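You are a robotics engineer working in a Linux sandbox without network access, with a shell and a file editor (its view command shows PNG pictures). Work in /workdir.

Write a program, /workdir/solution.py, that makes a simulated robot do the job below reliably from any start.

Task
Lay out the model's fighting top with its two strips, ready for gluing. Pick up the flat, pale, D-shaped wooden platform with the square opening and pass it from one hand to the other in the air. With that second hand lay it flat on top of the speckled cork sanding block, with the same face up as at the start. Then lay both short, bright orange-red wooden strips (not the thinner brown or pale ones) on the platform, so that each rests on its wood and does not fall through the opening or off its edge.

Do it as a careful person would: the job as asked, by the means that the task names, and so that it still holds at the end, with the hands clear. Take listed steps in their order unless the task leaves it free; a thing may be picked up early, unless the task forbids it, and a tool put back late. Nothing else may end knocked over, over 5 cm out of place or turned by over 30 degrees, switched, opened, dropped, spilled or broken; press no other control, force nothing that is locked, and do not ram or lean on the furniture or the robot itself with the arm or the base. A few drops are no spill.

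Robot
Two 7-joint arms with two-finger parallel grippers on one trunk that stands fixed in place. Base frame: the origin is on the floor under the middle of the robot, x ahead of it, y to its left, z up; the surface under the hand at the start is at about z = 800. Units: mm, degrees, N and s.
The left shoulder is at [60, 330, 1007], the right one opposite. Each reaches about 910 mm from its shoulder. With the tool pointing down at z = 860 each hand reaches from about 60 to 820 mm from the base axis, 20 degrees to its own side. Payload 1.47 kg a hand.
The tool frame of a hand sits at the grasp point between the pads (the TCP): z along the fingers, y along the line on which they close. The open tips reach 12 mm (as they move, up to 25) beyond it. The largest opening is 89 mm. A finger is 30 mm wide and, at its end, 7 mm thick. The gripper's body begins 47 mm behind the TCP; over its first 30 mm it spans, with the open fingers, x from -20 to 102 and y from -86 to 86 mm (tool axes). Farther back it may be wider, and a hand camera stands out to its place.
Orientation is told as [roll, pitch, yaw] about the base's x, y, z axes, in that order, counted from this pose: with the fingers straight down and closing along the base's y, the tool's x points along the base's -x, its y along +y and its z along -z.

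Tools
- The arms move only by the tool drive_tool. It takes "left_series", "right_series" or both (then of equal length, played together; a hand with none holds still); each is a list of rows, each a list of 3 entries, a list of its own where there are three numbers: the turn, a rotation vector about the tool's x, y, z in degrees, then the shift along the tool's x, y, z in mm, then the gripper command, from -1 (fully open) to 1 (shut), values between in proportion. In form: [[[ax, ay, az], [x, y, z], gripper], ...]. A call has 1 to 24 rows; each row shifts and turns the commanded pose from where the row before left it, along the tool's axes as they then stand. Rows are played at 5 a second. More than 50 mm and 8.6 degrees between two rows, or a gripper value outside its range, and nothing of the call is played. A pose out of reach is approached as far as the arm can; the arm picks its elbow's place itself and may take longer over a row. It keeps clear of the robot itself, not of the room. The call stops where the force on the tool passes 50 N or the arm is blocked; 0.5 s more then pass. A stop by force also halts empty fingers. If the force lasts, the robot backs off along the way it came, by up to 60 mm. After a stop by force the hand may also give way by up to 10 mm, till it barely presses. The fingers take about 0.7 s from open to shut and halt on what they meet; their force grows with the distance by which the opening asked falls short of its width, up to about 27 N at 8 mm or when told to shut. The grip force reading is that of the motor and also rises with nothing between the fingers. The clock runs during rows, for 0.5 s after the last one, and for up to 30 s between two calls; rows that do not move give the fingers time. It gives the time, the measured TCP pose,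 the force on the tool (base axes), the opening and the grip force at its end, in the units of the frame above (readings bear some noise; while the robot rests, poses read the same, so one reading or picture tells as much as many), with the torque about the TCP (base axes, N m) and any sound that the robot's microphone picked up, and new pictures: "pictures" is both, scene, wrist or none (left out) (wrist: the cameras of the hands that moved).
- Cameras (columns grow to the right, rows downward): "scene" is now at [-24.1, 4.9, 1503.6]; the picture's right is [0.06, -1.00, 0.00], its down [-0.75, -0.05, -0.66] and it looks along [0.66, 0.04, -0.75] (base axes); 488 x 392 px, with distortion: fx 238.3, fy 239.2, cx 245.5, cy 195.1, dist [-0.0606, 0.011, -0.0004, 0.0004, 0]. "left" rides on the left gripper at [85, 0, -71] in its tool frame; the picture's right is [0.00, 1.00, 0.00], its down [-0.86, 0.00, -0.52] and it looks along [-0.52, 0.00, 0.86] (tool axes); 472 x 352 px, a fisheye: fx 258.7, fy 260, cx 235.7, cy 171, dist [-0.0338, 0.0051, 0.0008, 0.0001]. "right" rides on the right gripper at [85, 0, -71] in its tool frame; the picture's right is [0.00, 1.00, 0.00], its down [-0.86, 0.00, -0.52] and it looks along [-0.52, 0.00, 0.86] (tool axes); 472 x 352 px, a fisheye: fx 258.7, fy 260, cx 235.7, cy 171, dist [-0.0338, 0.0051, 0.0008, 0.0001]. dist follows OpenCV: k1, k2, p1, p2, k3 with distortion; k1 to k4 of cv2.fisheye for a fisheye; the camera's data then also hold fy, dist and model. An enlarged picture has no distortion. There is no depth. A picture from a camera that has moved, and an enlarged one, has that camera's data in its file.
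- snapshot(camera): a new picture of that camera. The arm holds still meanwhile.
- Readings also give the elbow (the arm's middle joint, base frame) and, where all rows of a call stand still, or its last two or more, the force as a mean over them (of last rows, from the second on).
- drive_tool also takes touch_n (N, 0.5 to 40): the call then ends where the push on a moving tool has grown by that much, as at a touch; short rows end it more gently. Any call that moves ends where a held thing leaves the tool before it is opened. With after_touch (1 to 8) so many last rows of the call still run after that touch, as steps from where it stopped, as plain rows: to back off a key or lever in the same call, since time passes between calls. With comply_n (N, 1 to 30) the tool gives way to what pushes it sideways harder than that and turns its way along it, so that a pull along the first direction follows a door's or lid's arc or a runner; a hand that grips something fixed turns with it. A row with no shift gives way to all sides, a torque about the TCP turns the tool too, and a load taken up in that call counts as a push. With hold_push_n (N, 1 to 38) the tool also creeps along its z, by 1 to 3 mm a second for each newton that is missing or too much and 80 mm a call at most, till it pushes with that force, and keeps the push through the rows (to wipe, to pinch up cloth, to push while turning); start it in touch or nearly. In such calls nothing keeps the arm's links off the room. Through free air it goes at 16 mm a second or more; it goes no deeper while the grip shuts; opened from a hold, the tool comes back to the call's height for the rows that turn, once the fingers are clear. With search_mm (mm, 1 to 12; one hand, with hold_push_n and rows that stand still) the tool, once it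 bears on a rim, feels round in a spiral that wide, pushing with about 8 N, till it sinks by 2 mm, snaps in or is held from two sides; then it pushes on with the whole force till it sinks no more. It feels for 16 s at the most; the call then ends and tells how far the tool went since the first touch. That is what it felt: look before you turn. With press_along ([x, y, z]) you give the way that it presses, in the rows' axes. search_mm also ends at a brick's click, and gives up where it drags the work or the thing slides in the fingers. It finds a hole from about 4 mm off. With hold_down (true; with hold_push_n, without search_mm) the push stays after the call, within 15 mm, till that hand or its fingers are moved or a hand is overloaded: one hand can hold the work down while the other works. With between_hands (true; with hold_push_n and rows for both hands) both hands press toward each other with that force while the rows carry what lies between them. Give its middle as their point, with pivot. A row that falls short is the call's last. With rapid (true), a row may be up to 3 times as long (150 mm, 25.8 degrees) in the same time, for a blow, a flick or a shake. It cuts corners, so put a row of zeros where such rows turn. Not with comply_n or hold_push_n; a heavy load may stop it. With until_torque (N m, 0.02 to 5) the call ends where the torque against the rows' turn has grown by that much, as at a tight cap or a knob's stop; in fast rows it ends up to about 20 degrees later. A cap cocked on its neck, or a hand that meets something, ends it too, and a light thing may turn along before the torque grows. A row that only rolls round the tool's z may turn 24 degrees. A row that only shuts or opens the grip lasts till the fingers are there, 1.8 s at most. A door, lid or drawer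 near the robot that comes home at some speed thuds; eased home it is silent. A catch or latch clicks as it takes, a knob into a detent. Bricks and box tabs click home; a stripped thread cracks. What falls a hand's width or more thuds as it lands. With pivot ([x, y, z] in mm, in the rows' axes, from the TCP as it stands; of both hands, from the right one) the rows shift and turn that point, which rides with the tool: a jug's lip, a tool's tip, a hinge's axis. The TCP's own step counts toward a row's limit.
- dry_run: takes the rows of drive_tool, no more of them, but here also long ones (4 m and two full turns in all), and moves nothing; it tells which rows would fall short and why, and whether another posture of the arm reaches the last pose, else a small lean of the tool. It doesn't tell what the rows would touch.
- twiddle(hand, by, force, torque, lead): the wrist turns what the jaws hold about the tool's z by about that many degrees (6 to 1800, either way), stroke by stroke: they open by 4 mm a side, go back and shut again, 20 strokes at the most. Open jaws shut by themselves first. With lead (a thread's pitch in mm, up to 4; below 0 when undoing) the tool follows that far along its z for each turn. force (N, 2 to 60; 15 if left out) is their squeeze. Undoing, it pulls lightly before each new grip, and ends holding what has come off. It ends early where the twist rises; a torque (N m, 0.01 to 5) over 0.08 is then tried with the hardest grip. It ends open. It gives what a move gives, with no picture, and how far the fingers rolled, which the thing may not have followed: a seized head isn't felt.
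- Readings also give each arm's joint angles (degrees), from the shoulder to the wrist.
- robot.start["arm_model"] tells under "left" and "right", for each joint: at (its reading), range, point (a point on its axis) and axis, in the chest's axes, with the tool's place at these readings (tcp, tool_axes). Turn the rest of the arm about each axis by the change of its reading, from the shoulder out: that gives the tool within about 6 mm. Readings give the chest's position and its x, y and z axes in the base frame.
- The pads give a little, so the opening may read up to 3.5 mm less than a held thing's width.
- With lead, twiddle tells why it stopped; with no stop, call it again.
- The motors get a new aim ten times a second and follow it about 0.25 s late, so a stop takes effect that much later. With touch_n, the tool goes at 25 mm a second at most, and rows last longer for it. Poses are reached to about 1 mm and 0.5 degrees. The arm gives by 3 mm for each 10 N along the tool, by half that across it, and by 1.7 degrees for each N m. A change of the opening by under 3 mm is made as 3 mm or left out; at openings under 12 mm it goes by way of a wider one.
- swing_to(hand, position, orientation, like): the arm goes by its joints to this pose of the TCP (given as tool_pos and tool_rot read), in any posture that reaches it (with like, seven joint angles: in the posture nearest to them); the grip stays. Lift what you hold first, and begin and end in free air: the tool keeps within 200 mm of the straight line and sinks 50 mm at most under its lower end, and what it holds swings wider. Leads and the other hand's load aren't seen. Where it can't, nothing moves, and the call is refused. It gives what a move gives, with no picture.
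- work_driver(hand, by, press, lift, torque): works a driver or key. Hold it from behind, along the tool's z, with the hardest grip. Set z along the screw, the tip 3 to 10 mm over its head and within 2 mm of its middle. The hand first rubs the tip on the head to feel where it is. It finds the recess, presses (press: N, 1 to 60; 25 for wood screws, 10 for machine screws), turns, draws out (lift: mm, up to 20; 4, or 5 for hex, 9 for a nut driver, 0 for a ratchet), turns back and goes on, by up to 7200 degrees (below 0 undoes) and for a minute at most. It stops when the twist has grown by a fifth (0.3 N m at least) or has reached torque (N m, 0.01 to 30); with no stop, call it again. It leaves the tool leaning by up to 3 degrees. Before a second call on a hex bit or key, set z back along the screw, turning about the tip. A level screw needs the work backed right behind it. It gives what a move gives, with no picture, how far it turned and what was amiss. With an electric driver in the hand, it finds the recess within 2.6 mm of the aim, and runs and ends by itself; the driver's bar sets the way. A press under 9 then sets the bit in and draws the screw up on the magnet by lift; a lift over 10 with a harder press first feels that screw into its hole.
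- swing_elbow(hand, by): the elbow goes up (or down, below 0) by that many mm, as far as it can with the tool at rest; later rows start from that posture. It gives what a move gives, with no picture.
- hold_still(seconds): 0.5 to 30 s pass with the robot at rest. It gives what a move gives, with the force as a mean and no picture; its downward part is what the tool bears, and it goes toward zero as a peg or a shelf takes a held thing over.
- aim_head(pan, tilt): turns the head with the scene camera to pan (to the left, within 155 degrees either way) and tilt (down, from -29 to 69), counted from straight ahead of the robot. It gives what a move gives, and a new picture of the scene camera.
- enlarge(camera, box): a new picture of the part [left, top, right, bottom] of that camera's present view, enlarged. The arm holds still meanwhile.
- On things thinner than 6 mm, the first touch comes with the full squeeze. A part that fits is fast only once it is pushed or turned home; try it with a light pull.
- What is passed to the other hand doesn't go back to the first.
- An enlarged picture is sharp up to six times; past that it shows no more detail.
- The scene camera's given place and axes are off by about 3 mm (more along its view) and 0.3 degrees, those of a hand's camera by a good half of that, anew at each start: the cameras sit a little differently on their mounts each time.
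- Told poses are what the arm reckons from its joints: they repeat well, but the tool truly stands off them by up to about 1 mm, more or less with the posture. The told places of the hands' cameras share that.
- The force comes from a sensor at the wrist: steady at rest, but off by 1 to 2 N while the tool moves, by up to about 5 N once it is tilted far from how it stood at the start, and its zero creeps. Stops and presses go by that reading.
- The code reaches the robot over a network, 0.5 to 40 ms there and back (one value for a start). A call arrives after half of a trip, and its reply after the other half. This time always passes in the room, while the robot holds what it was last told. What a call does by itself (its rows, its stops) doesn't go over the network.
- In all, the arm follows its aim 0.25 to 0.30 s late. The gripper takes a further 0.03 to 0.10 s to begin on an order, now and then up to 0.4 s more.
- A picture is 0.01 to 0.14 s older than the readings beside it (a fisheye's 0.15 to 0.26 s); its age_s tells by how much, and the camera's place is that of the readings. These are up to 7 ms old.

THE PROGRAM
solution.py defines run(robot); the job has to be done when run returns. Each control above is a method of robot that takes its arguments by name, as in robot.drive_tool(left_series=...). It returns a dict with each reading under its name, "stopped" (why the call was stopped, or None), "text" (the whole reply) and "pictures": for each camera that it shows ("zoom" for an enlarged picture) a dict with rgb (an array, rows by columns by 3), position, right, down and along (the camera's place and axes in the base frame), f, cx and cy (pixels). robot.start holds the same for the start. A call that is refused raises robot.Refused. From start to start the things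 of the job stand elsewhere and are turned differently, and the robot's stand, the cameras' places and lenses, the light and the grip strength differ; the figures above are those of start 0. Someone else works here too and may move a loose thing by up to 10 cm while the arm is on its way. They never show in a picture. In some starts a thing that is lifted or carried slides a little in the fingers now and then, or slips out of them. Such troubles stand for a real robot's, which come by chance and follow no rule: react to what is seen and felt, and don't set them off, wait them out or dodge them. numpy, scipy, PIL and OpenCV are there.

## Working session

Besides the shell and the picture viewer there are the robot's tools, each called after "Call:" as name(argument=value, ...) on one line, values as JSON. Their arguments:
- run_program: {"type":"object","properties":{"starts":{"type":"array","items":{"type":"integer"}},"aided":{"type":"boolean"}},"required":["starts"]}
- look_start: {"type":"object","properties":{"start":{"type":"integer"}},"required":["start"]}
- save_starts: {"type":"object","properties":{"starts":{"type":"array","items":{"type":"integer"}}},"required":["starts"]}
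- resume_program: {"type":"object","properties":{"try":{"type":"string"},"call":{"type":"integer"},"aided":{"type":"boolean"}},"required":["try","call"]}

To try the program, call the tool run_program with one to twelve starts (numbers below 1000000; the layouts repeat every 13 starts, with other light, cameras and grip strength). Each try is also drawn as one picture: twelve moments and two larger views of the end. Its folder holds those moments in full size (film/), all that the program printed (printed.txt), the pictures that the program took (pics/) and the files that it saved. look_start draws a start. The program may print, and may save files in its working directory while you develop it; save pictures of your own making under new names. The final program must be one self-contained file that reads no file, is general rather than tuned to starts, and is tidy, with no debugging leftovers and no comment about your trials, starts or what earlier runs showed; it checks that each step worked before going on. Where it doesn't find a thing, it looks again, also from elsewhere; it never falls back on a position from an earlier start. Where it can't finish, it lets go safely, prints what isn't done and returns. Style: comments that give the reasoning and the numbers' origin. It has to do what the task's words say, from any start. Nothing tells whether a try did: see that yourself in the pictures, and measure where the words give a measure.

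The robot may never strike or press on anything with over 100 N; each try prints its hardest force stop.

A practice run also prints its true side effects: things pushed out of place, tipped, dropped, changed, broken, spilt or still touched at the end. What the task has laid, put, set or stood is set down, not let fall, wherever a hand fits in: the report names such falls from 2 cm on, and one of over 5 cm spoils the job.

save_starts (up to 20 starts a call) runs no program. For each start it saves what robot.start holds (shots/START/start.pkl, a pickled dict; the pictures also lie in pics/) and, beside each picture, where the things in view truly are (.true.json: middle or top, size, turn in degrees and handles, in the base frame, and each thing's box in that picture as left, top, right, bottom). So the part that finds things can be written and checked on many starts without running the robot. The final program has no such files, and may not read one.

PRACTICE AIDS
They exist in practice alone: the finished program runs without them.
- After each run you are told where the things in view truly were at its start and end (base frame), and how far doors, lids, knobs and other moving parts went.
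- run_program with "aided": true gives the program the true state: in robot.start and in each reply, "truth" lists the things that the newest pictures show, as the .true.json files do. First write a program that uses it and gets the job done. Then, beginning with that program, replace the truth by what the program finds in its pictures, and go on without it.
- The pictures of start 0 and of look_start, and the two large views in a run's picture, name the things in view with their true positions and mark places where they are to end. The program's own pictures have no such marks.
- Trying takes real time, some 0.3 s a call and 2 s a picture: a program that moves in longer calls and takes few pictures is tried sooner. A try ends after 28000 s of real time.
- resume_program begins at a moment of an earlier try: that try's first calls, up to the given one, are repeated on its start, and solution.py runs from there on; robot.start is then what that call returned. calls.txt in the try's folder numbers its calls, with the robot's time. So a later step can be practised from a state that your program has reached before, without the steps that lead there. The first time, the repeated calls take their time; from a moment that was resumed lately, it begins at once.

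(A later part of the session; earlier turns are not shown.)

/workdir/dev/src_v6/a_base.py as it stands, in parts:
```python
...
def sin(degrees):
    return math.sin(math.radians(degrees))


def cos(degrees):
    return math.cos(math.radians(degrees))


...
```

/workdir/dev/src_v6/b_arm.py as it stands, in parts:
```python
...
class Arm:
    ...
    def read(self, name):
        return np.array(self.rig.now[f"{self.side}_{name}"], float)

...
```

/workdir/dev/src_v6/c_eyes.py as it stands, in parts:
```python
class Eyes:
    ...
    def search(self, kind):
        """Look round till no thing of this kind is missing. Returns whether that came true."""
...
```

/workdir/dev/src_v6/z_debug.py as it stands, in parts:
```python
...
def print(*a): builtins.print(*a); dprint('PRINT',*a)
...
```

View /workdir/runs/058_start130/film.png

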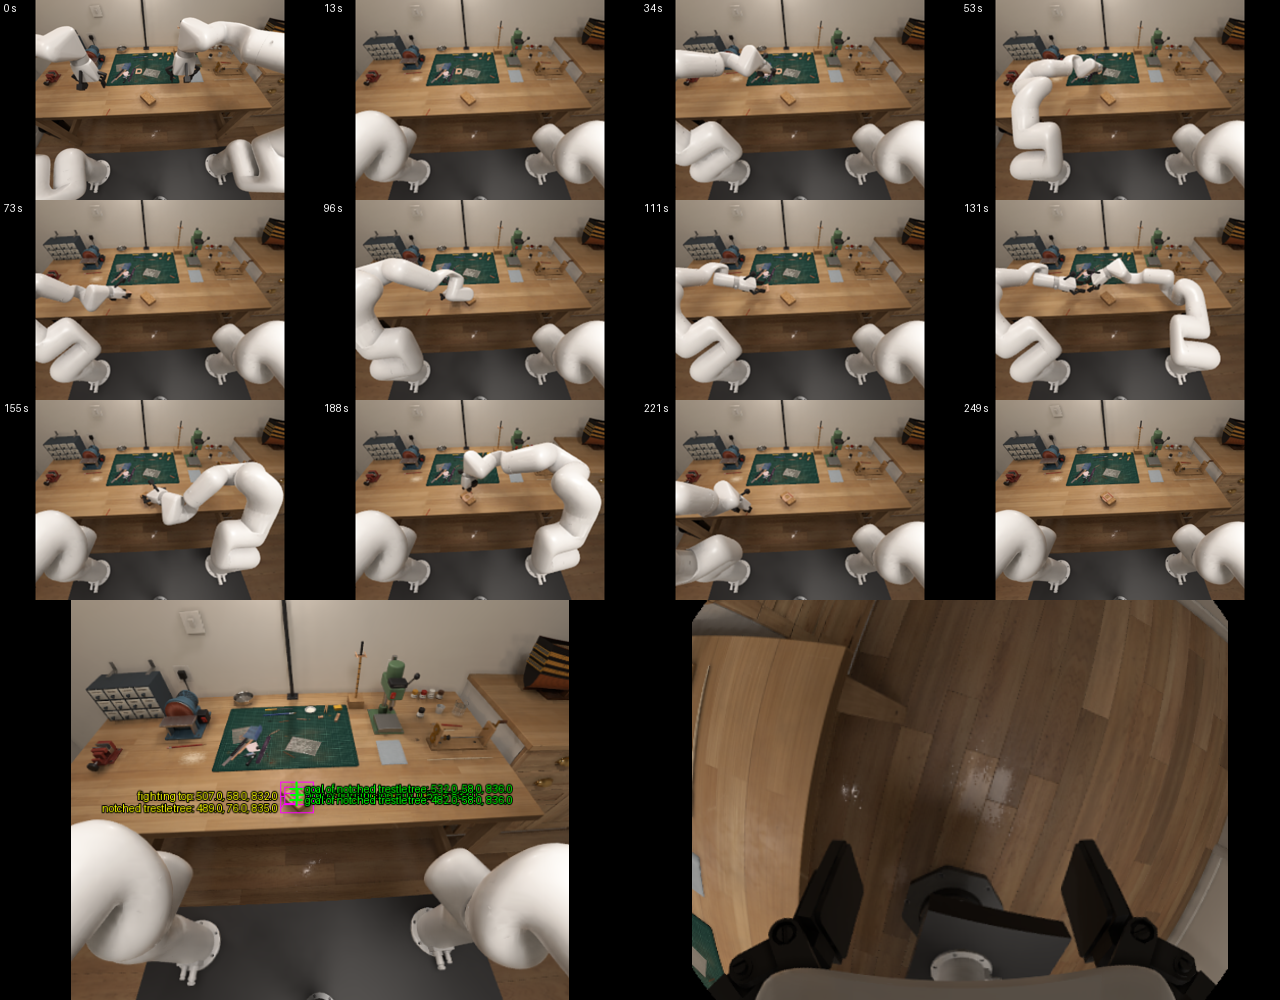

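Call:
run_program(starts=[136,137,138,139,140,141,142,143,144,145,146,148])

```text
start 136: the program ran to its end; ended at 208 s after 135 calls; force stops 0; side effects: none; picture: runs/059_start136/film.png
truly, at the start (base frame, mm): fighting top middle [731.0, 97.0, 805.0], turned -86.0 degrees; sanding block middle [523.0, -161.0, 815.0], turned 104.0 degrees; notched trestletree middle [710.0, -143.0, 805.0], turned 113.0 degrees; notched trestletree middle [471.0, 221.0, 802.0], turned 79.0 degrees; pin vice middle [671.0, 191.0, 810.0], turned -22.0 degrees; glue tube middle [698.0, 206.0, 807.0], turned -141.0 degrees; marker cap middle [705.0, 276.0, 807.0], turned 156.0 degrees; steel rule middle [711.0, 270.0, 803.0], turned 151.0 degrees; black bottle cap middle [739.0, 175.0, 807.0], turned -90.0 degrees; nail file middle [732.0, 149.0, 805.0], turned -12.0 degrees; paper scrap middle [745.0, 198.0, 804.0], its own corners [[720.0, 210.0, 803.0], [724.0, 163.0, 803.0], [784.0, 188.0, 804.0], [765.0, 219.0, 806.0]], 100% lying open; lime strip middle [756.0, 232.0, 804.0], turned 151.0 degrees; flat marker middle [757.0, 253.0, 807.0], turned 156.0 degrees; narrow lime strip middle [774.0, 215.0, 804.0], turned 151.0 degrees; cotton rag middle [690.0, -398.0, 801.0], its own corners [[614.0, -344.0, 801.0], [615.0, -346.0, 803.0], [765.0, -348.0, 802.0], [764.0, -347.0, 801.0]], 52% lying open; thread hank middle [817.0, 257.0, 804.0], turned -90.0 degrees
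truly, at the end (base frame, mm): fighting top middle [524.0, -161.0, 832.0], turned -75.0 degrees; sanding block middle [523.0, -161.0, 815.0], turned 104.0 degrees; notched trestletree middle [502.0, -168.0, 835.0], turned 104.0 degrees; notched trestletree middle [546.0, -158.0, 835.0], turned 104.0 degrees; fore yard middle [635.0, -690.0, 804.0], turned -89.0 degrees
truly, parts that move: drill switch turns from -12 (shut) to 12 (open) degrees: -12 at the start, -12 to -12 on the way, -12 at the end; drill chuck turns from 0 (shut) to 360 (open) degrees: 0 at the start, 0 to 0 on the way, 0 at the end; drill quill slides from 0 (shut) to 30 (open) mm: -0 at the start, -0 to -0 on the way, -0 at the end
Done: the platform lies on the block with both strips on it.

start 137: the program ran to its end; ended at 213 s after 133 calls; force stops 0; side effects: none; picture: runs/059_start137/film.png
truly, at the start (base frame, mm): fighting top middle [731.0, 97.0, 805.0], turned -86.0 degrees; sanding block middle [511.0, 12.0, 815.0], turned 5.0 degrees; notched trestletree middle [356.0, 127.0, 802.0], turned -83.0 degrees; pin vice middle [671.0, 191.0, 810.0], turned -22.0 degrees; glue tube middle [698.0, 206.0, 807.0], turned -141.0 degrees; marker cap middle [705.0, 276.0, 807.0], turned 156.0 degrees; steel rule middle [711.0, 270.0, 803.0], turned 151.0 degrees; walnut batten middle [691.0, 37.0, 804.0], turned -129.0 degrees; nail file middle [732.0, 149.0, 805.0], turned -12.0 degrees; black bottle cap middle [739.0, 175.0, 807.0], turned -90.0 degrees; paper scrap middle [745.0, 198.0, 804.0], its own corners [[720.0, 210.0, 803.0], [724.0, 163.0, 803.0], [784.0, 188.0, 804.0], [765.0, 219.0, 806.0]], 100% lying open; lime strip middle [756.0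, 232.0, 804.0], turned 151.0 degrees; empty zip bag middle [746.0, -20.0, 804.0], its own corners [[724.0, 56.0, 804.0], [679.0, -71.0, 804.0], [766.0, -102.0, 804.0], [811.0, 24.0, 804.0]], 100% lying open; flat marker middle [757.0, 253.0, 807.0], turned 156.0 degrees; narrow lime strip middle [774.0, 215.0, 804.0], turned 151.0 degrees; cotton rag middle [690.0, -398.0, 801.0], its own corners [[614.0, -344.0, 801.0], [615.0, -346.0, 803.0], [765.0, -348.0, 802.0], [764.0, -347.0, 801.0]], 52% lying open
truly, at the end (base frame, mm): fighting top middle [512.0, 11.0, 832.0], turned -175.0 degrees; sanding block middle [511.0, 12.0, 815.0], turned 5.0 degrees; notched trestletree middle [513.0, -14.0, 835.0], turned 4.0 degrees; notched trestletree middle [505.0, 34.0, 835.0], turned 5.0 degrees
truly, parts that move: drill switch turns from -12 (shut) to 12 (open) degrees: -12 at the start, -12 to -12 on the way, -12 at the end; drill quill slides from 0 (shut) to 30 (open) mm: -0 at the start, -0 to -0 on the way, -0 at the end; drill chuck turns from 0 (shut) to 360 (open) degrees: 0 at the start, 0 to 0 on the way, 0 at the end
Done: the platform lies on the block with both strips on it.

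start 138: the program ran to its end; ended at 210 s after 137 calls; force stops 0; side effects: none; picture: runs/059_start138/film.png
truly, at the start (base frame, mm): fighting top middle [781.0, 97.0, 805.0], turned -86.0 degrees; sanding block middle [445.0, -91.0, 815.0], turned -99.0 degrees; notched trestletree middle [774.0, -227.0, 805.0], turned -168.0 degrees; notched trestletree middle [485.0, 188.0, 802.0], turned 74.0 degrees
truly, at the end (base frame, mm): fighting top middle [447.0, -96.0, 832.0], turned -99.0 degrees; sanding block middle [445.0, -91.0, 815.0], turned -99.0 degrees; notched trestletree middle [426.0, -97.0, 835.0], turned -99.0 degrees; notched trestletree middle [474.0, -102.0, 835.0], turned 81.0 degrees
truly, parts that move: serving bobbin slides from 0 (shut) to 130 (open) mm: 0 at the start, 0 to 0 on the way, 0 at the end; serving lay shaft turns from 0 (shut) to 360 (open) degrees: -0 at the start, -0 to -0 on the way, -0 at the end; drill feed lever turns from 0 (shut) to 60 (open) degrees: -0 at the start, -0 to -0 on the way, -0 at the end; serving crank turns from 0 (shut) to 360 (open) degrees: -0 at the start, -0 to -0 on the way, -0 at the end; drill quill slides from 0 (shut) to 30 (open) mm: -0 at the start, -0 to -0 on the way, -0 at the end; drill switch turns from -12 (shut) to 12 (open) degrees: -12 at the start, -12 to -12 on the way, -12 at the end; drill chuck turns from 0 (shut) to 360 (open) degrees: 0 at the start, 0 to 0 on the way, 0 at the end
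Done: the platform lies on the block with both strips on it.

start 139: the program ran to its end; ended at 219 s after 172 calls; force stops 0; side effects: none; picture: runs/059_start139/film.png
truly, at the start (base frame, mm): fighting top middle [483.0, 621.0, 805.0], turned -41.0 degrees; sanding block middle [374.0, 303.0, 815.0], turned 90.0 degrees; notched trestletree middle [786.0, 495.0, 805.0], turned -158.0 degrees; notched trestletree middle [123.0, 467.0, 802.0], turned 171.0 degrees; walnut batten middle [497.0, 551.0, 804.0], turned -84.0 degrees; pin vice middle [375.0, 645.0, 810.0], turned 23.0 degrees; glue tube cap middle [364.0, 677.0, 810.0], turned -96.0 degrees; glue tube middle [383.0, 675.0, 807.0], turned -96.0 degrees; nail file middle [447.0, 658.0, 805.0], turned 33.0 degrees; black bottle cap middle [434.0, 682.0, 807.0], turned -45.0 degrees; empty zip bag middle [577.0, 549.0, 804.0], its own corners [[508.0, 587.0, 804.0], [565.0, 465.0, 804.0], [649.0, 505.0, 804.0], [591.0, 627.0, 804.0]], 100% lying open; paper scrap middle [422.0, 703.0, 804.0], its own corners [[396.0, 693.0, 803.0], [432.0, 663.0, 803.0], [457.0, 723.0, 804.0], [421.0, 731.0, 806.0]], 100% lying open; marker cap middle [338.0, 730.0, 807.0], turned -159.0 degrees; steel rule middle [346.0, 729.0, 803.0], turned -164.0 degrees; lime strip middle [405.0, 734.0, 804.0], turned -164.0 degrees; narrow lime strip middle [430.0, 735.0, 804.0], turned -164.0 degrees
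truly, at the end (base frame, mm): fighting top middle [376.0, 302.0, 832.0], turned -90.0 degrees; sanding block middle [374.0, 304.0, 815.0], turned 90.0 degrees; notched trestletree middle [400.0, 301.0, 835.0], turned 89.0 degrees; notched trestletree middle [354.0, 300.0, 835.0], turned 91.0 degrees
truly, parts that move: vice knob turns from 0 (shut) to 2160 (open) degrees: 0 at the start, 0 to 0 on the way, 0 at the end; drill switch turns from -12 (shut) to 12 (open) degrees: -12 at the start, -12 to -12 on the way, -12 at the end; drill quill slides from 0 (shut) to 30 (open) mm: -0 at the start, -0 to -0 on the way, -0 at the end; drill chuck turns from 0 (shut) to 360 (open) degrees: 0 at the start, 0 to 0 on the way, 0 at the end; vice jaw slides from 0 (shut) to 18 (open) mm: 0 at the start, 0 to 0 on the way, 0 at the end
Done: the platform lies on the block with both strips on it.

start 140: the program ran to its end; ended at 203 s after 137 calls; force stops 0; side effects: none; picture: runs/059_start140/film.png
truly, at the start (base frame, mm): fighting top middle [781.0, 97.0, 805.0], turned -86.0 degrees; sanding block middle [451.0, 42.0, 815.0], turned -167.0 degrees; notched trestletree middle [705.0, -178.0, 805.0], turned -155.0 degrees; notched trestletree middle [471.0, 366.0, 802.0], turned 180.0 degrees; pin vice middle [721.0, 191.0, 810.0], turned -22.0 degrees
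truly, at the end (base frame, mm): fighting top middle [453.0, 41.0, 832.0], turned -166.0 degrees; sanding block middle [451.0, 42.0, 815.0], turned -167.0 degrees; notched trestletree middle [457.0, 18.0, 835.0], turned -166.0 degrees; notched trestletree middle [444.0, 64.0, 835.0], turned -165.0 degrees
truly, parts that move: drill switch turns from -12 (shut) to 12 (open) degrees: -12 at the start, -12 to -12 on the way, -12 at the end; drill quill slides from 0 (shut) to 30 (open) mm: -0 at the start, -0 to -0 on the way, -0 at the end; drill chuck turns from 0 (shut) to 360 (open) degrees: 0 at the start, 0 to 0 on the way, 0 at the end; drill feed lever turns from 0 (shut) to 60 (open) degrees: -0 at the start, -0 to -0 on the way, -0 at the end
Done: the platform lies on the block with both strips on it.

start 141: the program ran to its end; ended at 210 s after 135 calls; force stops 0; side effects: none; picture: runs/059_start141/film.png
truly, at the start (base frame, mm): fighting top middle [731.0, 147.0, 805.0], turned -86.0 degrees; sanding block middle [453.0, 105.0, 815.0], turned -26.0 degrees; notched trestletree middle [743.0, -107.0, 805.0], turned -173.0 degrees; notched trestletree middle [442.0, 9.0, 802.0], turned -49.0 degrees; walnut batten middle [691.0, 87.0, 804.0], turned -129.0 degrees; empty zip bag middle [746.0, 30.0, 804.0], its own corners [[724.0, 106.0, 804.0], [679.0, -21.0, 804.0], [766.0, -52.0, 804.0], [811.0, 74.0, 804.0]], 100% lying open; cotton rag middle [690.0, -348.0, 801.0], its own corners [[614.0, -294.0, 801.0], [615.0, -296.0, 803.0], [765.0, -298.0, 802.0], [764.0, -297.0, 801.0]], 52% lying open; pin vice middle [671.0, 241.0, 810.0], turned -22.0 degrees
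truly, at the end (base frame, mm): fighting top middle [453.0, 104.0, 832.0], turned 154.0 degrees; sanding block middle [453.0, 105.0, 815.0], turned -26.0 degrees; notched trestletree middle [443.0, 83.0, 835.0], turned -26.0 degrees; notched trestletree middle [460.0, 125.0, 835.0], turned -26.0 degrees
truly, parts that move: sanding disc turns from 0 (shut) to 360 (open) degrees: 0 at the start, 0 to 0 on the way, 0 at the end; drill switch turns from -12 (shut) to 12 (open) degrees: -12 at the start, -12 to -12 on the way, -12 at the end; drill quill slides from 0 (shut) to 30 (open) mm: -0 at the start, -0 to -0 on the way, -0 at the end; drill chuck turns from 0 (shut) to 360 (open) degrees: 0 at the start, 0 to 0 on the way, 0 at the end; drill feed lever turns from 0 (shut) to 60 (open) degrees: -0 at the start, -0 to -0 on the way, -0 at the end
Done: the platform lies on the block with both strips on it.

start 142: the program ran to its end; ended at 272 s after 167 calls; force stops 0; side effects: none; picture: runs/059_start142/film.png
truly, at the start (base frame, mm): fighting top middle [389.0, 573.0, 805.0], turned -135.0 degrees; sanding block middle [374.0, 408.0, 815.0], turned -120.0 degrees; notched trestletree middle [716.0, 500.0, 805.0], turned -105.0 degrees; notched trestletree middle [246.0, 368.0, 802.0], turned -34.0 degrees; marker cap middle [303.0, 765.0, 807.0], turned -159.0 degrees; glue tube cap middle [329.0, 712.0, 810.0], turned -96.0 degrees; steel rule middle [311.0, 764.0, 803.0], turned -164.0 degrees; pin vice middle [340.0, 680.0, 810.0], turned 23.0 degrees; glue tube middle [348.0, 710.0, 807.0], turned -96.0 degrees; flat marker middle [356.0, 785.0, 807.0], turned -159.0 degrees; lime strip middle [370.0, 769.0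, 804.0], turned -164.0 degrees; paper scrap middle [387.0, 738.0, 804.0], its own corners [[361.0, 729.0, 803.0], [397.0, 698.0, 803.0], [422.0, 758.0, 804.0], [386.0, 766.0, 806.0]], 100% lying open; black bottle cap middle [399.0, 717.0, 807.0], turned -45.0 degrees; narrow lime strip middle [395.0, 770.0, 804.0], turned -164.0 degrees; nail file middle [412.0, 693.0, 805.0], turned 33.0 degrees; thread hank middle [396.0, 831.0, 804.0], turned -45.0 degrees
truly, at the end (base frame, mm): fighting top middle [373.0, 408.0, 832.0], turned 60.0 degrees; sanding block middle [374.0, 408.0, 815.0], turned -120.0 degrees; notched trestletree middle [354.0, 422.0, 835.0], turned -121.0 degrees; notched trestletree middle [393.0, 398.0, 835.0], turned -120.0 degrees; marker cap middle [303.0, 765.0, 807.0], turned -159.0 degrees
truly, parts that move: vice knob turns from 0 (shut) to 2160 (open) degrees: 0 at the start, 0 to 0 on the way, 0 at the end; vice jaw slides from 0 (shut) to 18 (open) mm: 0 at the start, 0 to 0 on the way, 0 at the end; sanding disc turns from 0 (shut) to 360 (open) degrees: 0 at the start, 0 to 0 on the way, 0 at the end; drill chuck turns from 0 (shut) to 360 (open) degrees: 0 at the start, 0 to 0 on the way, 0 at the end; drill quill slides from 0 (shut) to 30 (open) mm: -0 at the start, -0 to -0 on the way, -0 at the end
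Done: the platform lies on the block with both strips on it.

start 143: the program ran to its end; ended at 250 s after 163 calls; force stops 0; side effects: none; picture: runs/059_start143/film.png
truly, at the start (base frame, mm): fighting top middle [822.0, 140.0, 805.0], turned 86.0 degrees; sanding block middle [507.0, 55.0, 815.0], turned 39.0 degrees; notched trestletree middle [732.0, -151.0, 805.0], turned -131.0 degrees; notched trestletree middle [413.0, 328.0, 802.0], turned 162.0 degrees; pin vice middle [721.0, 241.0, 810.0], turned -22.0 degrees; glue tube middle [748.0, 256.0, 807.0], turned -141.0 degrees; marker cap middle [755.0, 326.0, 807.0], turned 156.0 degrees; steel rule middle [761.0, 320.0, 803.0], turned 151.0 degrees; black bottle cap middle [789.0, 225.0, 807.0], turned -90.0 degrees; nail file middle [782.0, 199.0, 805.0], turned -12.0 degrees; paper scrap middle [795.0, 248.0, 804.0], its own corners [[770.0, 260.0, 803.0], [774.0, 213.0, 803.0], [834.0, 238.0, 804.0], [815.0, 269.0, 806.0]], 100% lying open; lime strip middle [806.0, 282.0, 804.0], turned 151.0 degrees; flat marker middle [807.0, 303.0, 807.0], turned 156.0 degrees; narrow lime strip middle [824.0, 265.0, 804.0], turned 151.0 degrees
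truly, at the end (base frame, mm): fighting top middle [509.0, 55.0, 832.0], turned -142.0 degrees; sanding block middle [507.0, 55.0, 815.0], turned 39.0 degrees; notched trestletree middle [522.0, 34.0, 835.0], turned -141.0 degrees; notched trestletree middle [493.0, 72.0, 835.0], turned -142.0 degrees
truly, parts that move: drill switch turns from -12 (shut) to 12 (open) degrees: -12 at the start, -12 to -12 on the way, -12 at the end; drill quill slides from 0 (shut) to 30 (open) mm: -0 at the start, -0 to -0 on the way, -0 at the end; drill chuck turns from 0 (shut) to 360 (open) degrees: 0 at the start, 0 to 0 on the way, 0 at the end; drill feed lever turns from 0 (shut) to 60 (open) degrees: -0 at the start, -0 to -0 on the way, -0 at the end
Done: the platform lies on the block with both strips on it.

start 144: the program ran to its end; ended at 245 s after 151 calls; force stops 0; side effects: none; picture: runs/059_start144/film.png
truly, at the start (base frame, mm): fighting top middle [731.0, 97.0, 805.0], turned -86.0 degrees; sanding block middle [432.0, 45.0, 815.0], turned 147.0 degrees; notched trestletree middle [782.0, -160.0, 805.0], turned 97.0 degrees; notched trestletree middle [550.0, -52.0, 802.0], turned -150.0 degrees; cotton rag middle [690.0, -398.0, 801.0], its own corners [[614.0, -344.0, 801.0], [615.0, -346.0, 803.0], [765.0, -348.0, 802.0], [764.0, -347.0, 801.0]], 52% lying open; walnut batten middle [691.0, 37.0, 804.0], turned -129.0 degrees; empty zip bag middle [746.0, -20.0, 804.0], its own corners [[724.0, 56.0, 804.0], [679.0, -71.0, 804.0], [766.0, -102.0, 804.0], [811.0, 24.0, 804.0]], 100% lying open; pin vice middle [671.0, 191.0, 810.0], turned -22.0 degrees
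truly, at the end (base frame, mm): fighting top middle [434.0, 46.0, 832.0], turned 148.0 degrees; sanding block middle [432.0, 45.0, 815.0], turned 147.0 degrees; notched trestletree middle [446.0, 66.0, 835.0], turned -32.0 degrees; notched trestletree middle [418.0, 27.0, 835.0], turned 148.0 degrees
truly, parts that move: sanding disc turns from 0 (shut) to 360 (open) degrees: 0 at the start, 0 to 0 on the way, 0 at the end; vice knob turns from 0 (shut) to 2160 (open) degrees: 0 at the start, 0 to 0 on the way, 0 at the end; drill switch turns from -12 (shut) to 12 (open) degrees: -12 at the start, -12 to -12 on the way, -12 at the end; drill quill slides from 0 (shut) to 30 (open) mm: -0 at the start, -0 to -0 on the way, -0 at the end; drill chuck turns from 0 (shut) to 360 (open) degrees: 0 at the start, 0 to 0 on the way, 0 at the end; drill feed lever turns from 0 (shut) to 60 (open) degrees: -0 at the start, -0 to -0 on the way, -0 at the end
Done: the platform lies on the block with both strips on it.

start 145: the program ran to its end; ended at 321 s after 211 calls; force stops 0; side effects: none; picture: runs/059_start145/film.png
truly, at the start (base frame, mm): fighting top middle [831.0, 97.0, 805.0], turned -86.0 degrees; sanding block middle [570.0, -103.0, 815.0], turned -10.0 degrees; notched trestletree middle [745.0, -197.0, 805.0], turned -6.0 degrees; notched trestletree middle [491.0, 46.0, 802.0], turned -115.0 degrees; pin vice middle [771.0, 191.0, 810.0], turned -22.0 degrees; glue tube middle [798.0, 206.0, 807.0], turned -141.0 degrees
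truly, at the end (base frame, mm): fighting top middle [568.0, -102.0, 832.0], turned 170.0 degrees; sanding block middle [570.0, -103.0, 815.0], turned -10.0 degrees; notched trestletree middle [563.0, -121.0, 835.0], turned -11.0 degrees; notched trestletree middle [568.0, -74.0, 835.0], turned 169.0 degrees
truly, parts that move: drill switch turns from -12 (shut) to 12 (open) degrees: -12 at the start, -12 to -12 on the way, -12 at the end; drill chuck turns from 0 (shut) to 360 (open) degrees: 0 at the start, 0 to 0 on the way, 0 at the end; drill quill slides from 0 (shut) to 30 (open) mm: -0 at the start, -0 to -0 on the way, -0 at the end; drill feed lever turns from 0 (shut) to 60 (open) degrees: -0 at the start, -0 to -0 on the way, -0 at the end
Trying again: the right hand missed the strip.
Trying again: the strip isn't where it was.
Done: the platform lies on the block with both strips on it.

start 146: the program ran to its end; ended at 204 s after 135 calls; force stops 0; side effects: none; picture: runs/059_start146/film.png
truly, at the start (base frame, mm): fighting top middle [781.0, 97.0, 805.0], turned -86.0 degrees; sanding block middle [438.0, -43.0, 815.0], turned -119.0 degrees; notched trestletree middle [775.0, -166.0, 805.0], turned 65.0 degrees; notched trestletree middle [423.0, 227.0, 802.0], turned -100.0 degrees; pin vice middle [721.0, 191.0, 810.0], turned -22.0 degrees; glue tube middle [748.0, 206.0, 807.0], turned -141.0 degrees; marker cap middle [755.0, 276.0, 807.0], turned 156.0 degrees; steel rule middle [761.0, 270.0, 803.0], turned 151.0 degrees
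truly, at the end (base frame, mm): fighting top middle [439.0, -44.0, 832.0], turned -119.0 degrees; sanding block middle [438.0, -43.0, 815.0], turned -118.0 degrees; notched trestletree middle [460.0, -58.0, 835.0], turned 61.0 degrees; notched trestletree middle [418.0, -34.0, 835.0], turned -119.0 degrees
truly, parts that move: drill switch turns from -12 (shut) to 12 (open) degrees: -12 at the start, -12 to -12 on the way, -12 at the end; drill quill slides from 0 (shut) to 30 (open) mm: -0 at the start, -0 to -0 on the way, -0 at the end; drill chuck turns from 0 (shut) to 360 (open) degrees: 0 at the start, 0 to 0 on the way, 0 at the end; drill feed lever turns from 0 (shut) to 60 (open) degrees: -0 at the start, -0 to -0 on the way, -0 at the end
Done: the platform lies on the block with both strips on it.

start 148: the program ran to its end; ended at 234 s after 139 calls; force stops 0; side effects: none; picture: runs/059_start148/film.png
truly, at the start (base frame, mm): fighting top middle [781.0, 97.0, 805.0], turned -86.0 degrees; sanding block middle [464.0, -134.0, 815.0], turned -180.0 degrees; notched trestletree middle [456.0, -28.0, 802.0], turned -78.0 degrees; pin vice middle [721.0, 191.0, 810.0], turned -22.0 degrees; glue tube middle [748.0, 206.0, 807.0], turned -141.0 degrees; marker cap middle [755.0, 276.0, 807.0], turned 156.0 degrees; steel rule middle [761.0, 270.0, 803.0], turned 151.0 degrees; empty zip bag middle [796.0, -20.0, 804.0], its own corners [[774.0, 56.0, 804.0], [729.0, -71.0, 804.0], [816.0, -102.0, 804.0], [861.0, 24.0, 804.0]], 100% lying open; cotton rag middle [740.0, -398.0, 801.0], its own corners [[664.0, -344.0, 801.0], [665.0, -346.0, 803.0], [815.0, -348.0, 802.0], [814.0, -347.0, 801.0]], 52% lying open
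truly, at the end (base frame, mm): fighting top middle [466.0, -131.0, 832.0], turned -91.0 degrees; sanding block middle [464.0, -134.0, 815.0], turned -180.0 degrees; notched trestletree middle [441.0, -130.0, 835.0], turned 89.0 degrees; notched trestletree middle [488.0, -135.0, 835.0], turned -91.0 degrees
truly, parts that move: serving bobbin slides from 0 (shut) to 130 (open) mm: 0 at the start, 0 to 0 on the way, 0 at the end; serving lay shaft turns from 0 (shut) to 360 (open) degrees: -0 at the start, -0 to -0 on the way, -0 at the end; serving crank turns from 0 (shut) to 360 (open) degrees: -0 at the start, -0 to -0 on the way, -0 at the end; drill switch turns from -12 (shut) to 12 (open) degrees: -12 at the start, -12 to -12 on the way, -12 at the end; drill quill slides from 0 (shut) to 30 (open) mm: -0 at the start, -0 to -0 on the way, -0 at the end; drill chuck turns from 0 (shut) to 360 (open) degrees: 0 at the start, 0 to 0 on the way, 0 at the end; drill feed lever turns from 0 (shut) to 60 (open) degrees: -0 at the start, -0 to -0 on the way, -0 at the end
Done: the platform lies on the block with both strips on it.
```

```bash
cd /workdir && cat dev/end48.py | head -30; python - <<'EOF'
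import re,glob,numpy as np
for d in sorted(glob.glob('runs/059_*')):
    L=open(d+'/debug.txt').read().splitlines()
    lows=[]; cur=None; fm=(0,'')
    ctx=''
    for l in L:
        if l.startswith('>> ') and l.split()[1] in('reach_for','set_down','take','rake','pass_platform'): ctx=l.split()[1]
        if l.startswith('>> reach_for'): cur=[l.split("'")[1][:4]]; lows.append(cur)
        if l.startswith('>> set_down'): cur=None
        if l.startswith('<< lower') and cur is not None: cur.append(round(float(l.split()[2]),1))
        m=re.search(r'F \[([^\]]*)\]',l)
        if m:
            f=np.linalg.norm([float(x) for x in m.group(1).split()])
            if f>fm[0]: fm=(round(f,1),ctx,l.split()[0])
    print(d[-3:],lows,fm)
EOF
```

```text
import numpy as np
# platform x,y,yaw ; block x,y,yaw ; strips x,y,yaw
D={112:[(445,-91,-98),(445,-91,-99),(423,-89,-100),(468,-96,82)],113:[(374,305,-90),(374,303,90),(397,303,90),(351,301,90)],
114:[(454,41,-166),(451,42,-167),(459,17,-167),(446,63,-166)],115:[(453,104,154),(453,105,-26),(462,125,152),(444,83,-26)],
116:[(371,411,104),(373,409,-120),(348,408,-75),(394,419,-76)],117:[(505,54,-141),(507,55,39),(519,36,-142),(488,72,-140)],
118:[(430,45,147),(432,45,147),(442,66,-33),(414,26,147)],119:[(570,-101,170),(570,-103,-10),(567,-124,-9),(571,-75,170)],
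120:[(438,-42,-118),(438,-43,-118),(456,-53,62),(417,-32,-118)],121:[(451,-43,-162),(452,-43,-163),(443,-20,17),(455,-68,-162)],
122:[(465,-138,180),(464,-134,-180),(465,-118,-1),(462,-163,179)],123:[(523,-162,-75),(523,-161,104),(500,-170,-75),(544,-159,104)]}
for s,(p,b,*S) in D.items():
    a=np.radians(p[2]); R=np.array([[np.cos(a),np.sin(a)],[-np.sin(a),np.cos(a)]])
    print(s,'platform off block',np.hypot(p[0]-b[0],p[1]-b[1]).round(1),'strips u,v',[tuple((R@(np.array(x[:2])-p[:2])).round(1).tolist()) for x in S])
136 [['plat', 1.6], ['stri', -1.3], ['stri', 1.5]] (np.float64(3.7), 'take', '115')
137 [['plat', -0.3], ['stri', 1.5], ['stri', -1.1]] (np.float64(3.4), 'take', '82')
138 [['plat', 2.1], ['stri', -2.0], ['stri', 1.5]] (np.float64(2.1), 'reach_for', '116')
139 [['plat', 1.5], ['stri', 1.4], ['stri', -1.5]] (np.float64(3.2), 'reach_for', '150')
140 [['plat', 1.8], ['stri', 1.6], ['stri', -1.3]] (np.float64(2.6), 'reach_for', '116')
141 [['plat', 0.7], ['stri', 1.1], ['stri', -2.0]] (np.float64(2.9), 'take', '83')
142 [['plat', 1.5], ['plat', 0.2], ['stri', 1.3], ['stri', -2.1]] (np.float64(3.2), 'take', '64')
143 [['plat', 1.4], ['plat', 0.3], ['stri', 1.5], ['stri', -1.5]] (np.float64(3.2), 'take', '143')
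144 [['plat', 1.7], ['stri', -1.2], ['stri', 1.3], ['stri', 1.5]] (np.float64(4.7), 'rake', '115')
145 [['plat', 1.4], ['plat', -0.7], ['stri', -2.3], ['stri', 1.9, 1.9, 2.0, 2.1], ['stri'], ['stri', -1.2]] (np.float64(3.4), 'take', '60')
146 [['plat', 1.6], ['stri', 1.4], ['stri', -1.4]] (np.float64(3.1), 'take', '115')
148 [['plat', 1.8], ['stri', -1.6], ['stri', 1.2]] (np.float64(2.7), 'take', '119')
```

```bash
cd /workdir && cat > dev/uv.py <<'EOF'
import numpy as np
def show(D):
    for s,(p,b,*S) in D.items():
        a=np.radians(p[2]); R=np.array([[np.cos(a),np.sin(a)],[-np.sin(a),np.cos(a)]])
        print(s,'platform off block',np.hypot(p[0]-b[0],p[1]-b[1]).round(1),'strips u,v,turn',[(*(R@(np.array(x[:2])-p[:2])).round(1).tolist(),(x[2]-p[2]+90)%180-90) for x in S])
EOF
PYTHONPATH=dev:$PYTHONPATH python - <<'EOF'
from uv import show
show({136:[(524,-161,-75),(523,-161,104),(502,-168,104),(546,-158,104)],
137:[(512,11,-175),(511,12,5),(513,-14,4),(505,34,5)],
138:[(447,-96,-99),(445,-91,-99),(426,-97,-99),(474,-102,81)],
139:[(376,302,-90),(374,304,90),(400,301,89),(354,300,91)],
140:[(453,41,-166),(451,42,-167),(457,18,-166),(444,64,-165)],
141:[(453,104,154),(453,105,-26),(443,83,-26),(460,125,-26)],
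142:[(373,408,60),(374,408,-120),(354,422,-121),(393,398,-120)],
143:[(509,55,-142),(507,55,39),(522,34,-141),(493,72,-142)],
144:[(434,46,148),(432,45,147),(446,66,-32),(418,27,148)],
145:[(568,-102,170),(570,-103,-10),(563,-121,-11),(568,-74,169)],
146:[(439,-44,-119),(438,-43,-118),(460,-58,61),(418,-34,-119)],
148:[(466,-131,-91),(464,-134,-180),(441,-130,89),(488,-135,-91)]})
EOF
sed -n '/^>> lay_strip/,$p' runs/059_start145/debug.txt | cut -c1-170 | grep -v -E "TRUE|DRY" | head -120
```

```text
136 platform off block 1.0 strips u,v,turn [(1.1, -23.1, -1), (2.8, 22.0, -1)]
137 platform off block 1.4 strips u,v,turn [(1.2, 25.0, -1), (5.0, -23.5, 0)]
138 platform off block 5.4 strips u,v,turn [(4.3, -20.6, 0), (1.7, 27.6, 0)]
139 platform off block 2.8 strips u,v,turn [(1.0, 24.0, -1), (2.0, -22.0, 1)]
140 platform off block 2.2 strips u,v,turn [(1.7, 23.3, 0), (3.2, -24.5, 1)]
141 platform off block 1.0 strips u,v,turn [(-0.2, 23.3, 0), (2.9, -21.9, 0)]
142 platform off block 1.0 strips u,v,turn [(2.6, 23.5, -1), (1.3, -22.3, 0)]
143 platform off block 2.0 strips u,v,turn [(2.7, 24.6, 1), (2.1, -23.2, 0)]
144 platform off block 2.2 strips u,v,turn [(0.4, -23.3, 0), (3.5, 24.6, 0)]
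145 platform off block 2.2 strips u,v,turn [(1.6, 19.6, -1), (4.9, -27.6, -1)]
146 platform off block 1.4 strips u,v,turn [(2.1, 25.2, 0), (1.4, -23.2, 0)]
148 platform off block 3.6 strips u,v,turn [(-0.6, -25.0, 0), (3.6, 22.1, 0)]
>> lay_strip ('platform', array([568.2, -97.7, 833. ]), np.float64(169.5)) 1
>> reach_for ('strip', array([485.1,  42.8, 804.5]), 64.0) 
>> approach 
99 t157 r 5 p [ 478.9 -120.5  989.8] r [ -0.  60. 170.] q [ 11  10  47 134  90 -60 -44] ez 1288 w 88.7 F [1.4 2.  0.1] 
100 t161 SWING right p [ 261.7 -675.6 1090.2] q [-72 -31  10 131   7  59  -6] ez 1284 None
102 t166 r 24 p [ 429.1   -5.8 1018.2] r [  -0.   20. -139.] q [-28 -27  62 125  34  51 -24] ez 1278 w 88.7 F [ 0.1 -0.4  0.4] 
103 t169 r 9 p [487.3  46.8 894.5] r [  -0.   10. -116.] q [-90 -28 123 108  36  51 -47] ez 1250 w 88.7 F [0.1 0.  0.4] 
104 t170 r 4 p [486.8  46.5 883.7] r [   0.   10. -116.] q [-90 -29 123 109  38  49 -49] ez 1248 w 88.7 F [ 0.1 -0.3  0.3] 
<< approach ('right', ('carry', 0, 10))
>> measure right ('strip', array([485.1,  42.8, 804.5]), 64.0)
105 snapshot {'camera': 'right'}
106 enlarge {'camera': 'right', 'box': [145, 94, 323, 261]}
   SIGHT right strip 65 [489.9  50.4 804.5] 65.1 s1.00 
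107 t172 r 5 p [492.2  55.  859.2] r [  -0.   10. -115.] q [-93 -33 127 107  41  49 -51] ez 1233 w 19.6 F [-0.2 -0.2  0.1] 
>> lower Stance(point=array([492. ,  54.9, 829. ]), yaw=65.0632492981547, lean=10)
108 t174 r 7 p [492.4  54.9 834.3] r [   0.   10. -115.] q [-94 -35 129 108  44  46 -53] ez 1225 w 19.6 F [ 0.  -0.3  0.5] 
109 t176 r 10 p [492.4  55.2 826.7] r [   0.   10. -115.] q [-95 -36 129 108  45  45 -54] ez 1222 w 19.6 F [0.1 0.  1.2] TOUCH
110 t177 r 2 p [492.4  55.2 826.7] r [   0.   10. -115.] q [-95 -36 129 108  45  45 -54] ez 1222 w 19.6 F [ 0.1 -0.1  1.2] 
<< lower -2.3114052784351315
111 t178 r 3 p [492.1  54.8 826.7] r [  -0.   10. -115.] q [-95 -36 129 108  45  46 -54] ez 1222 w 19.6 F [-0.5 -0.2  2.6] 
>> take right ('carry', 0, 10) ('strip', array([489.9,  50.4, 804.5]), 65.1)
112 t179 r 1 p [491.9  54.4 825.7] r [  -0.   10. -115.] q [-95 -36 130 108  45  46 -54] ez 1222 w 0.0 F [-0.1 -0.6  1.1] 
113 t180 r 1 p [491.9  54.9 826.7] r [  -0.   10. -115.] q [-95 -36 130 108  45  46 -54] ez 1222 w 19.6 F [-0.7  0.9  2.7] 
PRINT Trying again: the right hand missed the strip.
>> back_off
114 t182 r 7 p [447.1  14.4 988.7] r [  -0.   10. -115.] q [-66  -8 103 113  14  57 -34] ez 1294 w 19.9 F [ 0.2 -0.2  0.1] 
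115 t185 SWING right p [ 261.3 -675.4 1090.3] q [-73 -31  10 132   7  59  -6] ez 1283 None
116 t186 r 1 p [ 261.6 -675.4 1090.4] r [  0.  20. 120.] q [-73 -31  10 132   7  59  -6] ez 1283 w 88.7 F [ 0.9  0.6 -0.1] 
>> lay_strip ('platform', array([568.2, -97.7, 833. ]), np.float64(169.5)) 1
>> reach_for ('strip', array([ 740.8, -200.7,  804.5]), 174.5) 
>> approach 
118 t192 r 24 p [ 700.7 -210.4  896.4] r [ -0.  10. 174.] q [-18  38  39  86 -32  56  34] ez 1211 w 88.7 F [ 0.5  0.4 -0.2] 
119 t195 r 5 p [ 745.4 -202.1  883.9] r [ -0.  10. 174.] q [-11  48  35  70 -33  60  33] ez 1171 w 88.7 F [0.  0.2 0.3] 
<< approach ('right', ('carry', 180, 10))
>> measure right ('strip', array([ 740.8, -200.7,  804.5]), 174.5)
120 snapshot {'camera': 'right'}
121 enlarge {'camera': 'right', 'box': [148, 94, 326, 260]}
   SIGHT right strip 65 [ 745.7 -193.2  804.5] 174.4 s1.00 
122 t197 r 5 p [ 750.7 -193.3  858.6] r [  0.  10. 174.] q [ -9  52  36  68 -35  60  34] ez 1153 w 19.6 F [0.5 0.  0.2] 
>> lower Stance(point=array([ 750.7, -193.7,  829. ]), yaw=354.38433446739975, lean=10)
123 t199 r 7 p [ 750.8 -193.3  834.8] r [ -0.  10. 174.] q [ -9  53  35  70 -36  57  35] ez 1148 w 19.6 F [0.1 0.3 0.3] 
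124 t200 r 10 p [ 750.7 -193.5  831. ] r [ -0.  10. 174.] q [ -9  53  34  70 -36  56  35] ez 1147 w 19.6 F [ 0.2 -0.2  0.5] TOUCH
125 t202 r 2 p [ 750.7 -193.5  831. ] r [ -0.  10. 174.] q [ -9  53  34  70 -36  56  35] ez 1147 w 19.6 F [-0.1  0.   0.4] 
126 t203 r 7 p [ 750.8 -193.1  831.1] r [  0.  10. 174.] q [ -9  53  34  70 -37  56  35] ez 1146 w 19.6 F [ 0.1 -0.3  0.9] TOUCH
127 t204 r 2 p [ 750.8 -193.9  830.9] r [  0.  10. 174.] q [ -9  53  34  70 -37  56  35] ez 1146 w 19.6 F [0.1 0.4 0.3] 
<< lower 1.8885947215648002
128 t205 r 3 p [ 751.1 -194.1  834.9] r [ -0.  10. 174.] q [ -9  53  34  70 -36  57  35] ez 1148 w 19.6 F [0.4 0.3 0. ] 
>> lower Stance(point=array([ 750.4, -196.7,  829. ]), yaw=354.38433446739975, lean=10)
129 t206 r 3 p [ 750.2 -196.3  834.8] r [ -0.  10. 174.] q [-10  52  34  70 -36  56  35] ez 1149 w 19.6 F [0.5 0.2 0.2] 
130 t208 r 10 p [ 750.3 -196.1  831. ] r [  0.  10. 174.] q [ -9  53  34  70 -36  56  35] ez 1147 w 19.6 F [0.3 0.2 1.2] TOUCH
131 t209 r 2 p [ 750.3 -196.1  831. ] r [ -0.  10. 174.] q [ -9  53  34  70 -36  56  35] ez 1148 w 19.6 F [0.3 0.2 0.4] 
132 t210 r 7 p [ 750.7 -196.   830.9] r [  0.  10. 174.] q [ -9  53  34  69 -36  57  34] ez 1146 w 19.6 F [0.2 0.1 0.7] TOUCH
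133 t211 r 2 p [ 750.7 -196.   830.9] r [  0.  10. 174.] q [ -9  53  34  69 -36  57  34] ez 1146 w 19.6 F [0.4 0.2 0.4] 
<< lower 1.8885947215648002
134 t212 r 3 p [ 750.7 -196.3  834.9] r [  0.  10. 174.] q [ -9  53  34  69 -36  57  34] ez 1148 w 19.6 F [0.2 0.  0.5] 
>> lower Stance(point=array([ 751. , -190.7,  829. ]), yaw=354.38433446739975, lean=10)
135 t213 r 4 p [ 750.5 -190.9  834.8] r [ -0.  10. 175.] q [ -9  53  34  70 -36  56  34] ez 1147 w 19.6 F [0.1 0.2 0.2] 
136 t215 r 10 p [ 750.6 -190.7  831. ] r [  0.  10. 174.] q [ -9  53  34  70 -36  56  35] ez 1147 w 19.6 F [ 0.5 -0.1  0.7] TOUCH
137 t216 r 2 p [ 750.6 -190.7  831. ] r [ -0.  10. 174.] q [ -9  53  34  70 -36  56  35] ez 1147 w 19.6 F [0.3 0.3 0.6] 
138 t217 r 7 p [ 750.6 -190.7  831. ] r [  0.  10. 174.] q [ -9  53  34  70 -36  56  35] ez 1147 w 19.6 F [ 0.3 -0.1  0.7] TOUCH
139 t218 r 2 p [ 750.6 -190.6  831. ] r [  0.  10. 174.] q [ -9  53  34  70 -36  56  35] ez 1147 w 19.6 F [0.1 0.2 0.1] 
<< lower 1.988594721564823
140 t219 r 3 p [ 750.3 -191.1  835. ] r [  0.  10. 174.] q [ -9  52  34  70 -36  56  35] ez 1149 w 19.6 F [0.1 0.1 0.4] 
>> lower Stance(point=array([ 750.7, -193.7,  829. ]), yaw=354.38433446739975, lean=10)
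141 t220 r 3 p [ 750.8 -192.8  835.2] r [  0.  10. 174.] q [ -9  52  34  70 -36  56  35] ez 1149 w 19.6 F [0.  0.3 0.3] 
142 t222 r 11 p [ 750.7 -193.6  831.1] r [  0.  10. 174.] q [ -9  53  33  70 -36  56  35] ez 1148 w 19.6 F [0.  0.3 0.6] TOUCH
143 t223 r 2 p [ 750.7 -193.5  831.1] r [  0.  10. 174.] q [ -9  53  33  70 -36  56  35] ez 1148 w 19.6 F [0.  0.2 0.2] 
144 t224 r 7 p [ 750.8 -193.2  831. ] r [ -0.  10. 174.] q [ -9  53  34  70 -35  56  34] ez 1146 w 19.6 F [0.  0.7 0.9] TOUCH
145 t225 r 2 p [ 751.  -193.3  831.1] r [ -0.  10. 174.] q [ -9  53  34  70 -35  56  34] ez 1146 w 19.6 F [0.1 0.2 0.2] 
<< lower 2.0885947215648457
146 t226 r 3 p [ 750.4 -193.7  830.9] r [ -0.  10. 174.] q [ -9  53  34  70 -35  56  35] ez 1148 w 19.6 F [0.5 0.5 1.9] 
>> take right ('carry', 180, 10) ('strip', array([ 745.7, -193.2,  804.5]), 174.4)
147 t228 r 1 p [ 750.4 -193.8  830.5] r [  0.  10. 174.] q [ -9  53  34  70 -35  56  35] ez 1148 w 5.1 F [0.4 0.1 1.9] 
148 t229 r 5 p [ 750.8 -193.9  884.9] r [  0.  10. 174.] q [ -8  49  34  67 -33  62  32] ez 1162 w 5.1 F [0.3 0.2 0.2] 
>> approach 
150 t232 r 8 p [ 567.1 -121.6  900.1] r [  0.  10. 169.] q [-16  18  43 113 -25  47  51] ez 1273 w 5.1 F [0.1 0.  0.3] 
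151 t233 r 4 p [ 567.  -121.1  900.1] r [ -0.  10. 169.] q [-16  18  44 113 -24  47  51] ez 1274 w 5.1 F [0.  0.3 0.4] 
<< approach ('right', 0)
>> measure right ('platform', array([568.2, -97.7, 833. ]), np.float64(169.5))
152 snapshot {'camera': 'right'}
153 enlarge {'camera': 'right', 'box': [94, 70, 322, 280]}
   SIGHT right platform 80 [568.6 -98.2 833. ] 169.4 s0.82 
   SIGHT right platform 80 [ 606.3 -122.1  833. ] 169.2 s0.22 
   SIGHT right platform 80 [568.6 -98.2 833. ] 169.4 s0.82 
>> set_down right [ 562.8 -121.   836. ] 169.41948366751802 
154 t236 r 3 p [ 568.  -121.9  885. ] r [  0.  10. 170.] q [-15  20  42 113 -26  46  52] ez 1268 w 5.1 F [0.3 0.2 0. ] 
>> lower Stance(point=array([ 567.7, -122. ,  860.1]), yaw=np.float64(349.419483667518), lean=10)
155 t238 r 6 p [ 567.4 -121.7  869.2] r [ -0.  10. 169.] q [-15  21  41 115 -28  43  54] ez 1266 w 5.1 F [0.7 0.4 0.1] 
156 t240 r 16 p [ 568.  -121.4  860.7] r [  0.  10. 169.] q [-13  22  40 115 -30  43  55] ez 1263 w 5.1 F [0.3 0.6 0.5] TOUCH
157 t241 r 2 p [ 568.  -121.5  860.7] r [  0.  10. 169.] q [-13  22  40 115 -30  43  55] ez 1263 w 5.1 F [0.5 0.5 0.5] 
<< lower 0.5592269626715733
>> measure right ('platform', array([568.6, -98.2, 833. ]), np.float64(169.4))
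158 snapshot {'camera': 'right'}
159 enlarge {'camera': 'right', 'box': [62, 72, 343, 320]}
   SIGHT right platform 80 [569.2 -98.4 833. ] 170.1 s0.82 
   SIGHT right platform 80 [567.5 -48.  833. ] 352.9 s0.22 
   SIGHT right platform 80 [569.2 -98.4 833. ] 170.1 s0.82 
160 t244 r 3 p [ 567.7 -121.5  860.9] r [  0.  10. 169.] q [-14  22  40 115 -30  43  55] ez 1264 w 5.1 F [0.4 0.4 0.4] 
161 t245 r 1 p [ 567.7 -121.5  860.9] r [  0.  10. 169.] q [-14  22  40 115 -30  43  55] ez 1264 w 14.8 F [0.2 0.3 0.1] 
162 t247 r 5 p [ 567.5 -121.5  916.1] r [  0.  10. 169.] q [-16  16  43 112 -23  49  50] ez 1277 w 14.8 F [0.5 0.2 0.1] 
163 t248 r 1 p [ 567.5 -121.5  916. ] r [  0.  10. 169.] q [-16  16  43 112 -23  49  50] ez 1277 w 88.7 F [0.4 0.1 0.1] 
>> measure right ('platform', array([569.2, -98.4, 833. ]), np.float64(170.1)) ('strip', array([ 562.8, -121. ,  836. ]), np.float64(169.4))
164 snapshot {'camera': 'right'}
165 enlarge {'camera': 'right', 'box': [103, 70, 315, 268]}
   SIGHT right platform 80 [568.5 -98.3 833. ] 169.5 s0.85 
   SIGHT right platform 80 [529.3 -91.5 833. ] 350.5 s0.23 
   SIGHT right platform 80 [568.5 -98.3 833. ] 169.5 s0.85 
   SIGHT right strip 65 [ 564.5 -118.   836. ] 168.9 s1.00 
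>> lay_strip ('platform', array([568.5, -98.3, 833. ]), np.float64(169.5)) -1
>> reach_for ('strip', array([489.9,  50.4, 804.5]), 65.1) 
>> approach 
166 t252 r 5 p [ 512.1 -144.6  990.1] r [ -0.  10. 169.] q [-21  -5  45 119  -2  55  35] ez 1302 w 88.7 F [0.2 0.1 0.3] 
167 t255 SWING right p [ 262.4 -675.5 1090.2] q [-47 -31  -9 132  -7  59   6] ez 1283 None
169 t260 l 24 p [ 417.8   92.3 1065.9] r [  0.  20. 146.] q [-78  45 130 128 -43  68  33] ez 1237 w 88.7 F [-0.4 -0.4 -0.1] 
170 t264 l 18 p [488.   45.8 895.2] r [ 0. 10. 65.] q [-39  56  87 111 -50  70 -50] ez 1169 w 88.7 F [-0.1 -0.7  0. ] 
171 t266 l 4 p [487.7  45.8 883.4] r [ 0. 10. 65.] q [-38  56  86 112 -51  68 -49] ez 1168 w 88.7 F [ 0.  -0.2  0. ] 
<< approach ('left', ('carry', 180, 10))
>> measure left ('strip', array([489.9,  50.4, 804.5]), 65.1)
172 snapshot {'camera': 'left'}
173 enlarge {'camera': 'left', 'box': [145, 93, 324, 259]}
```

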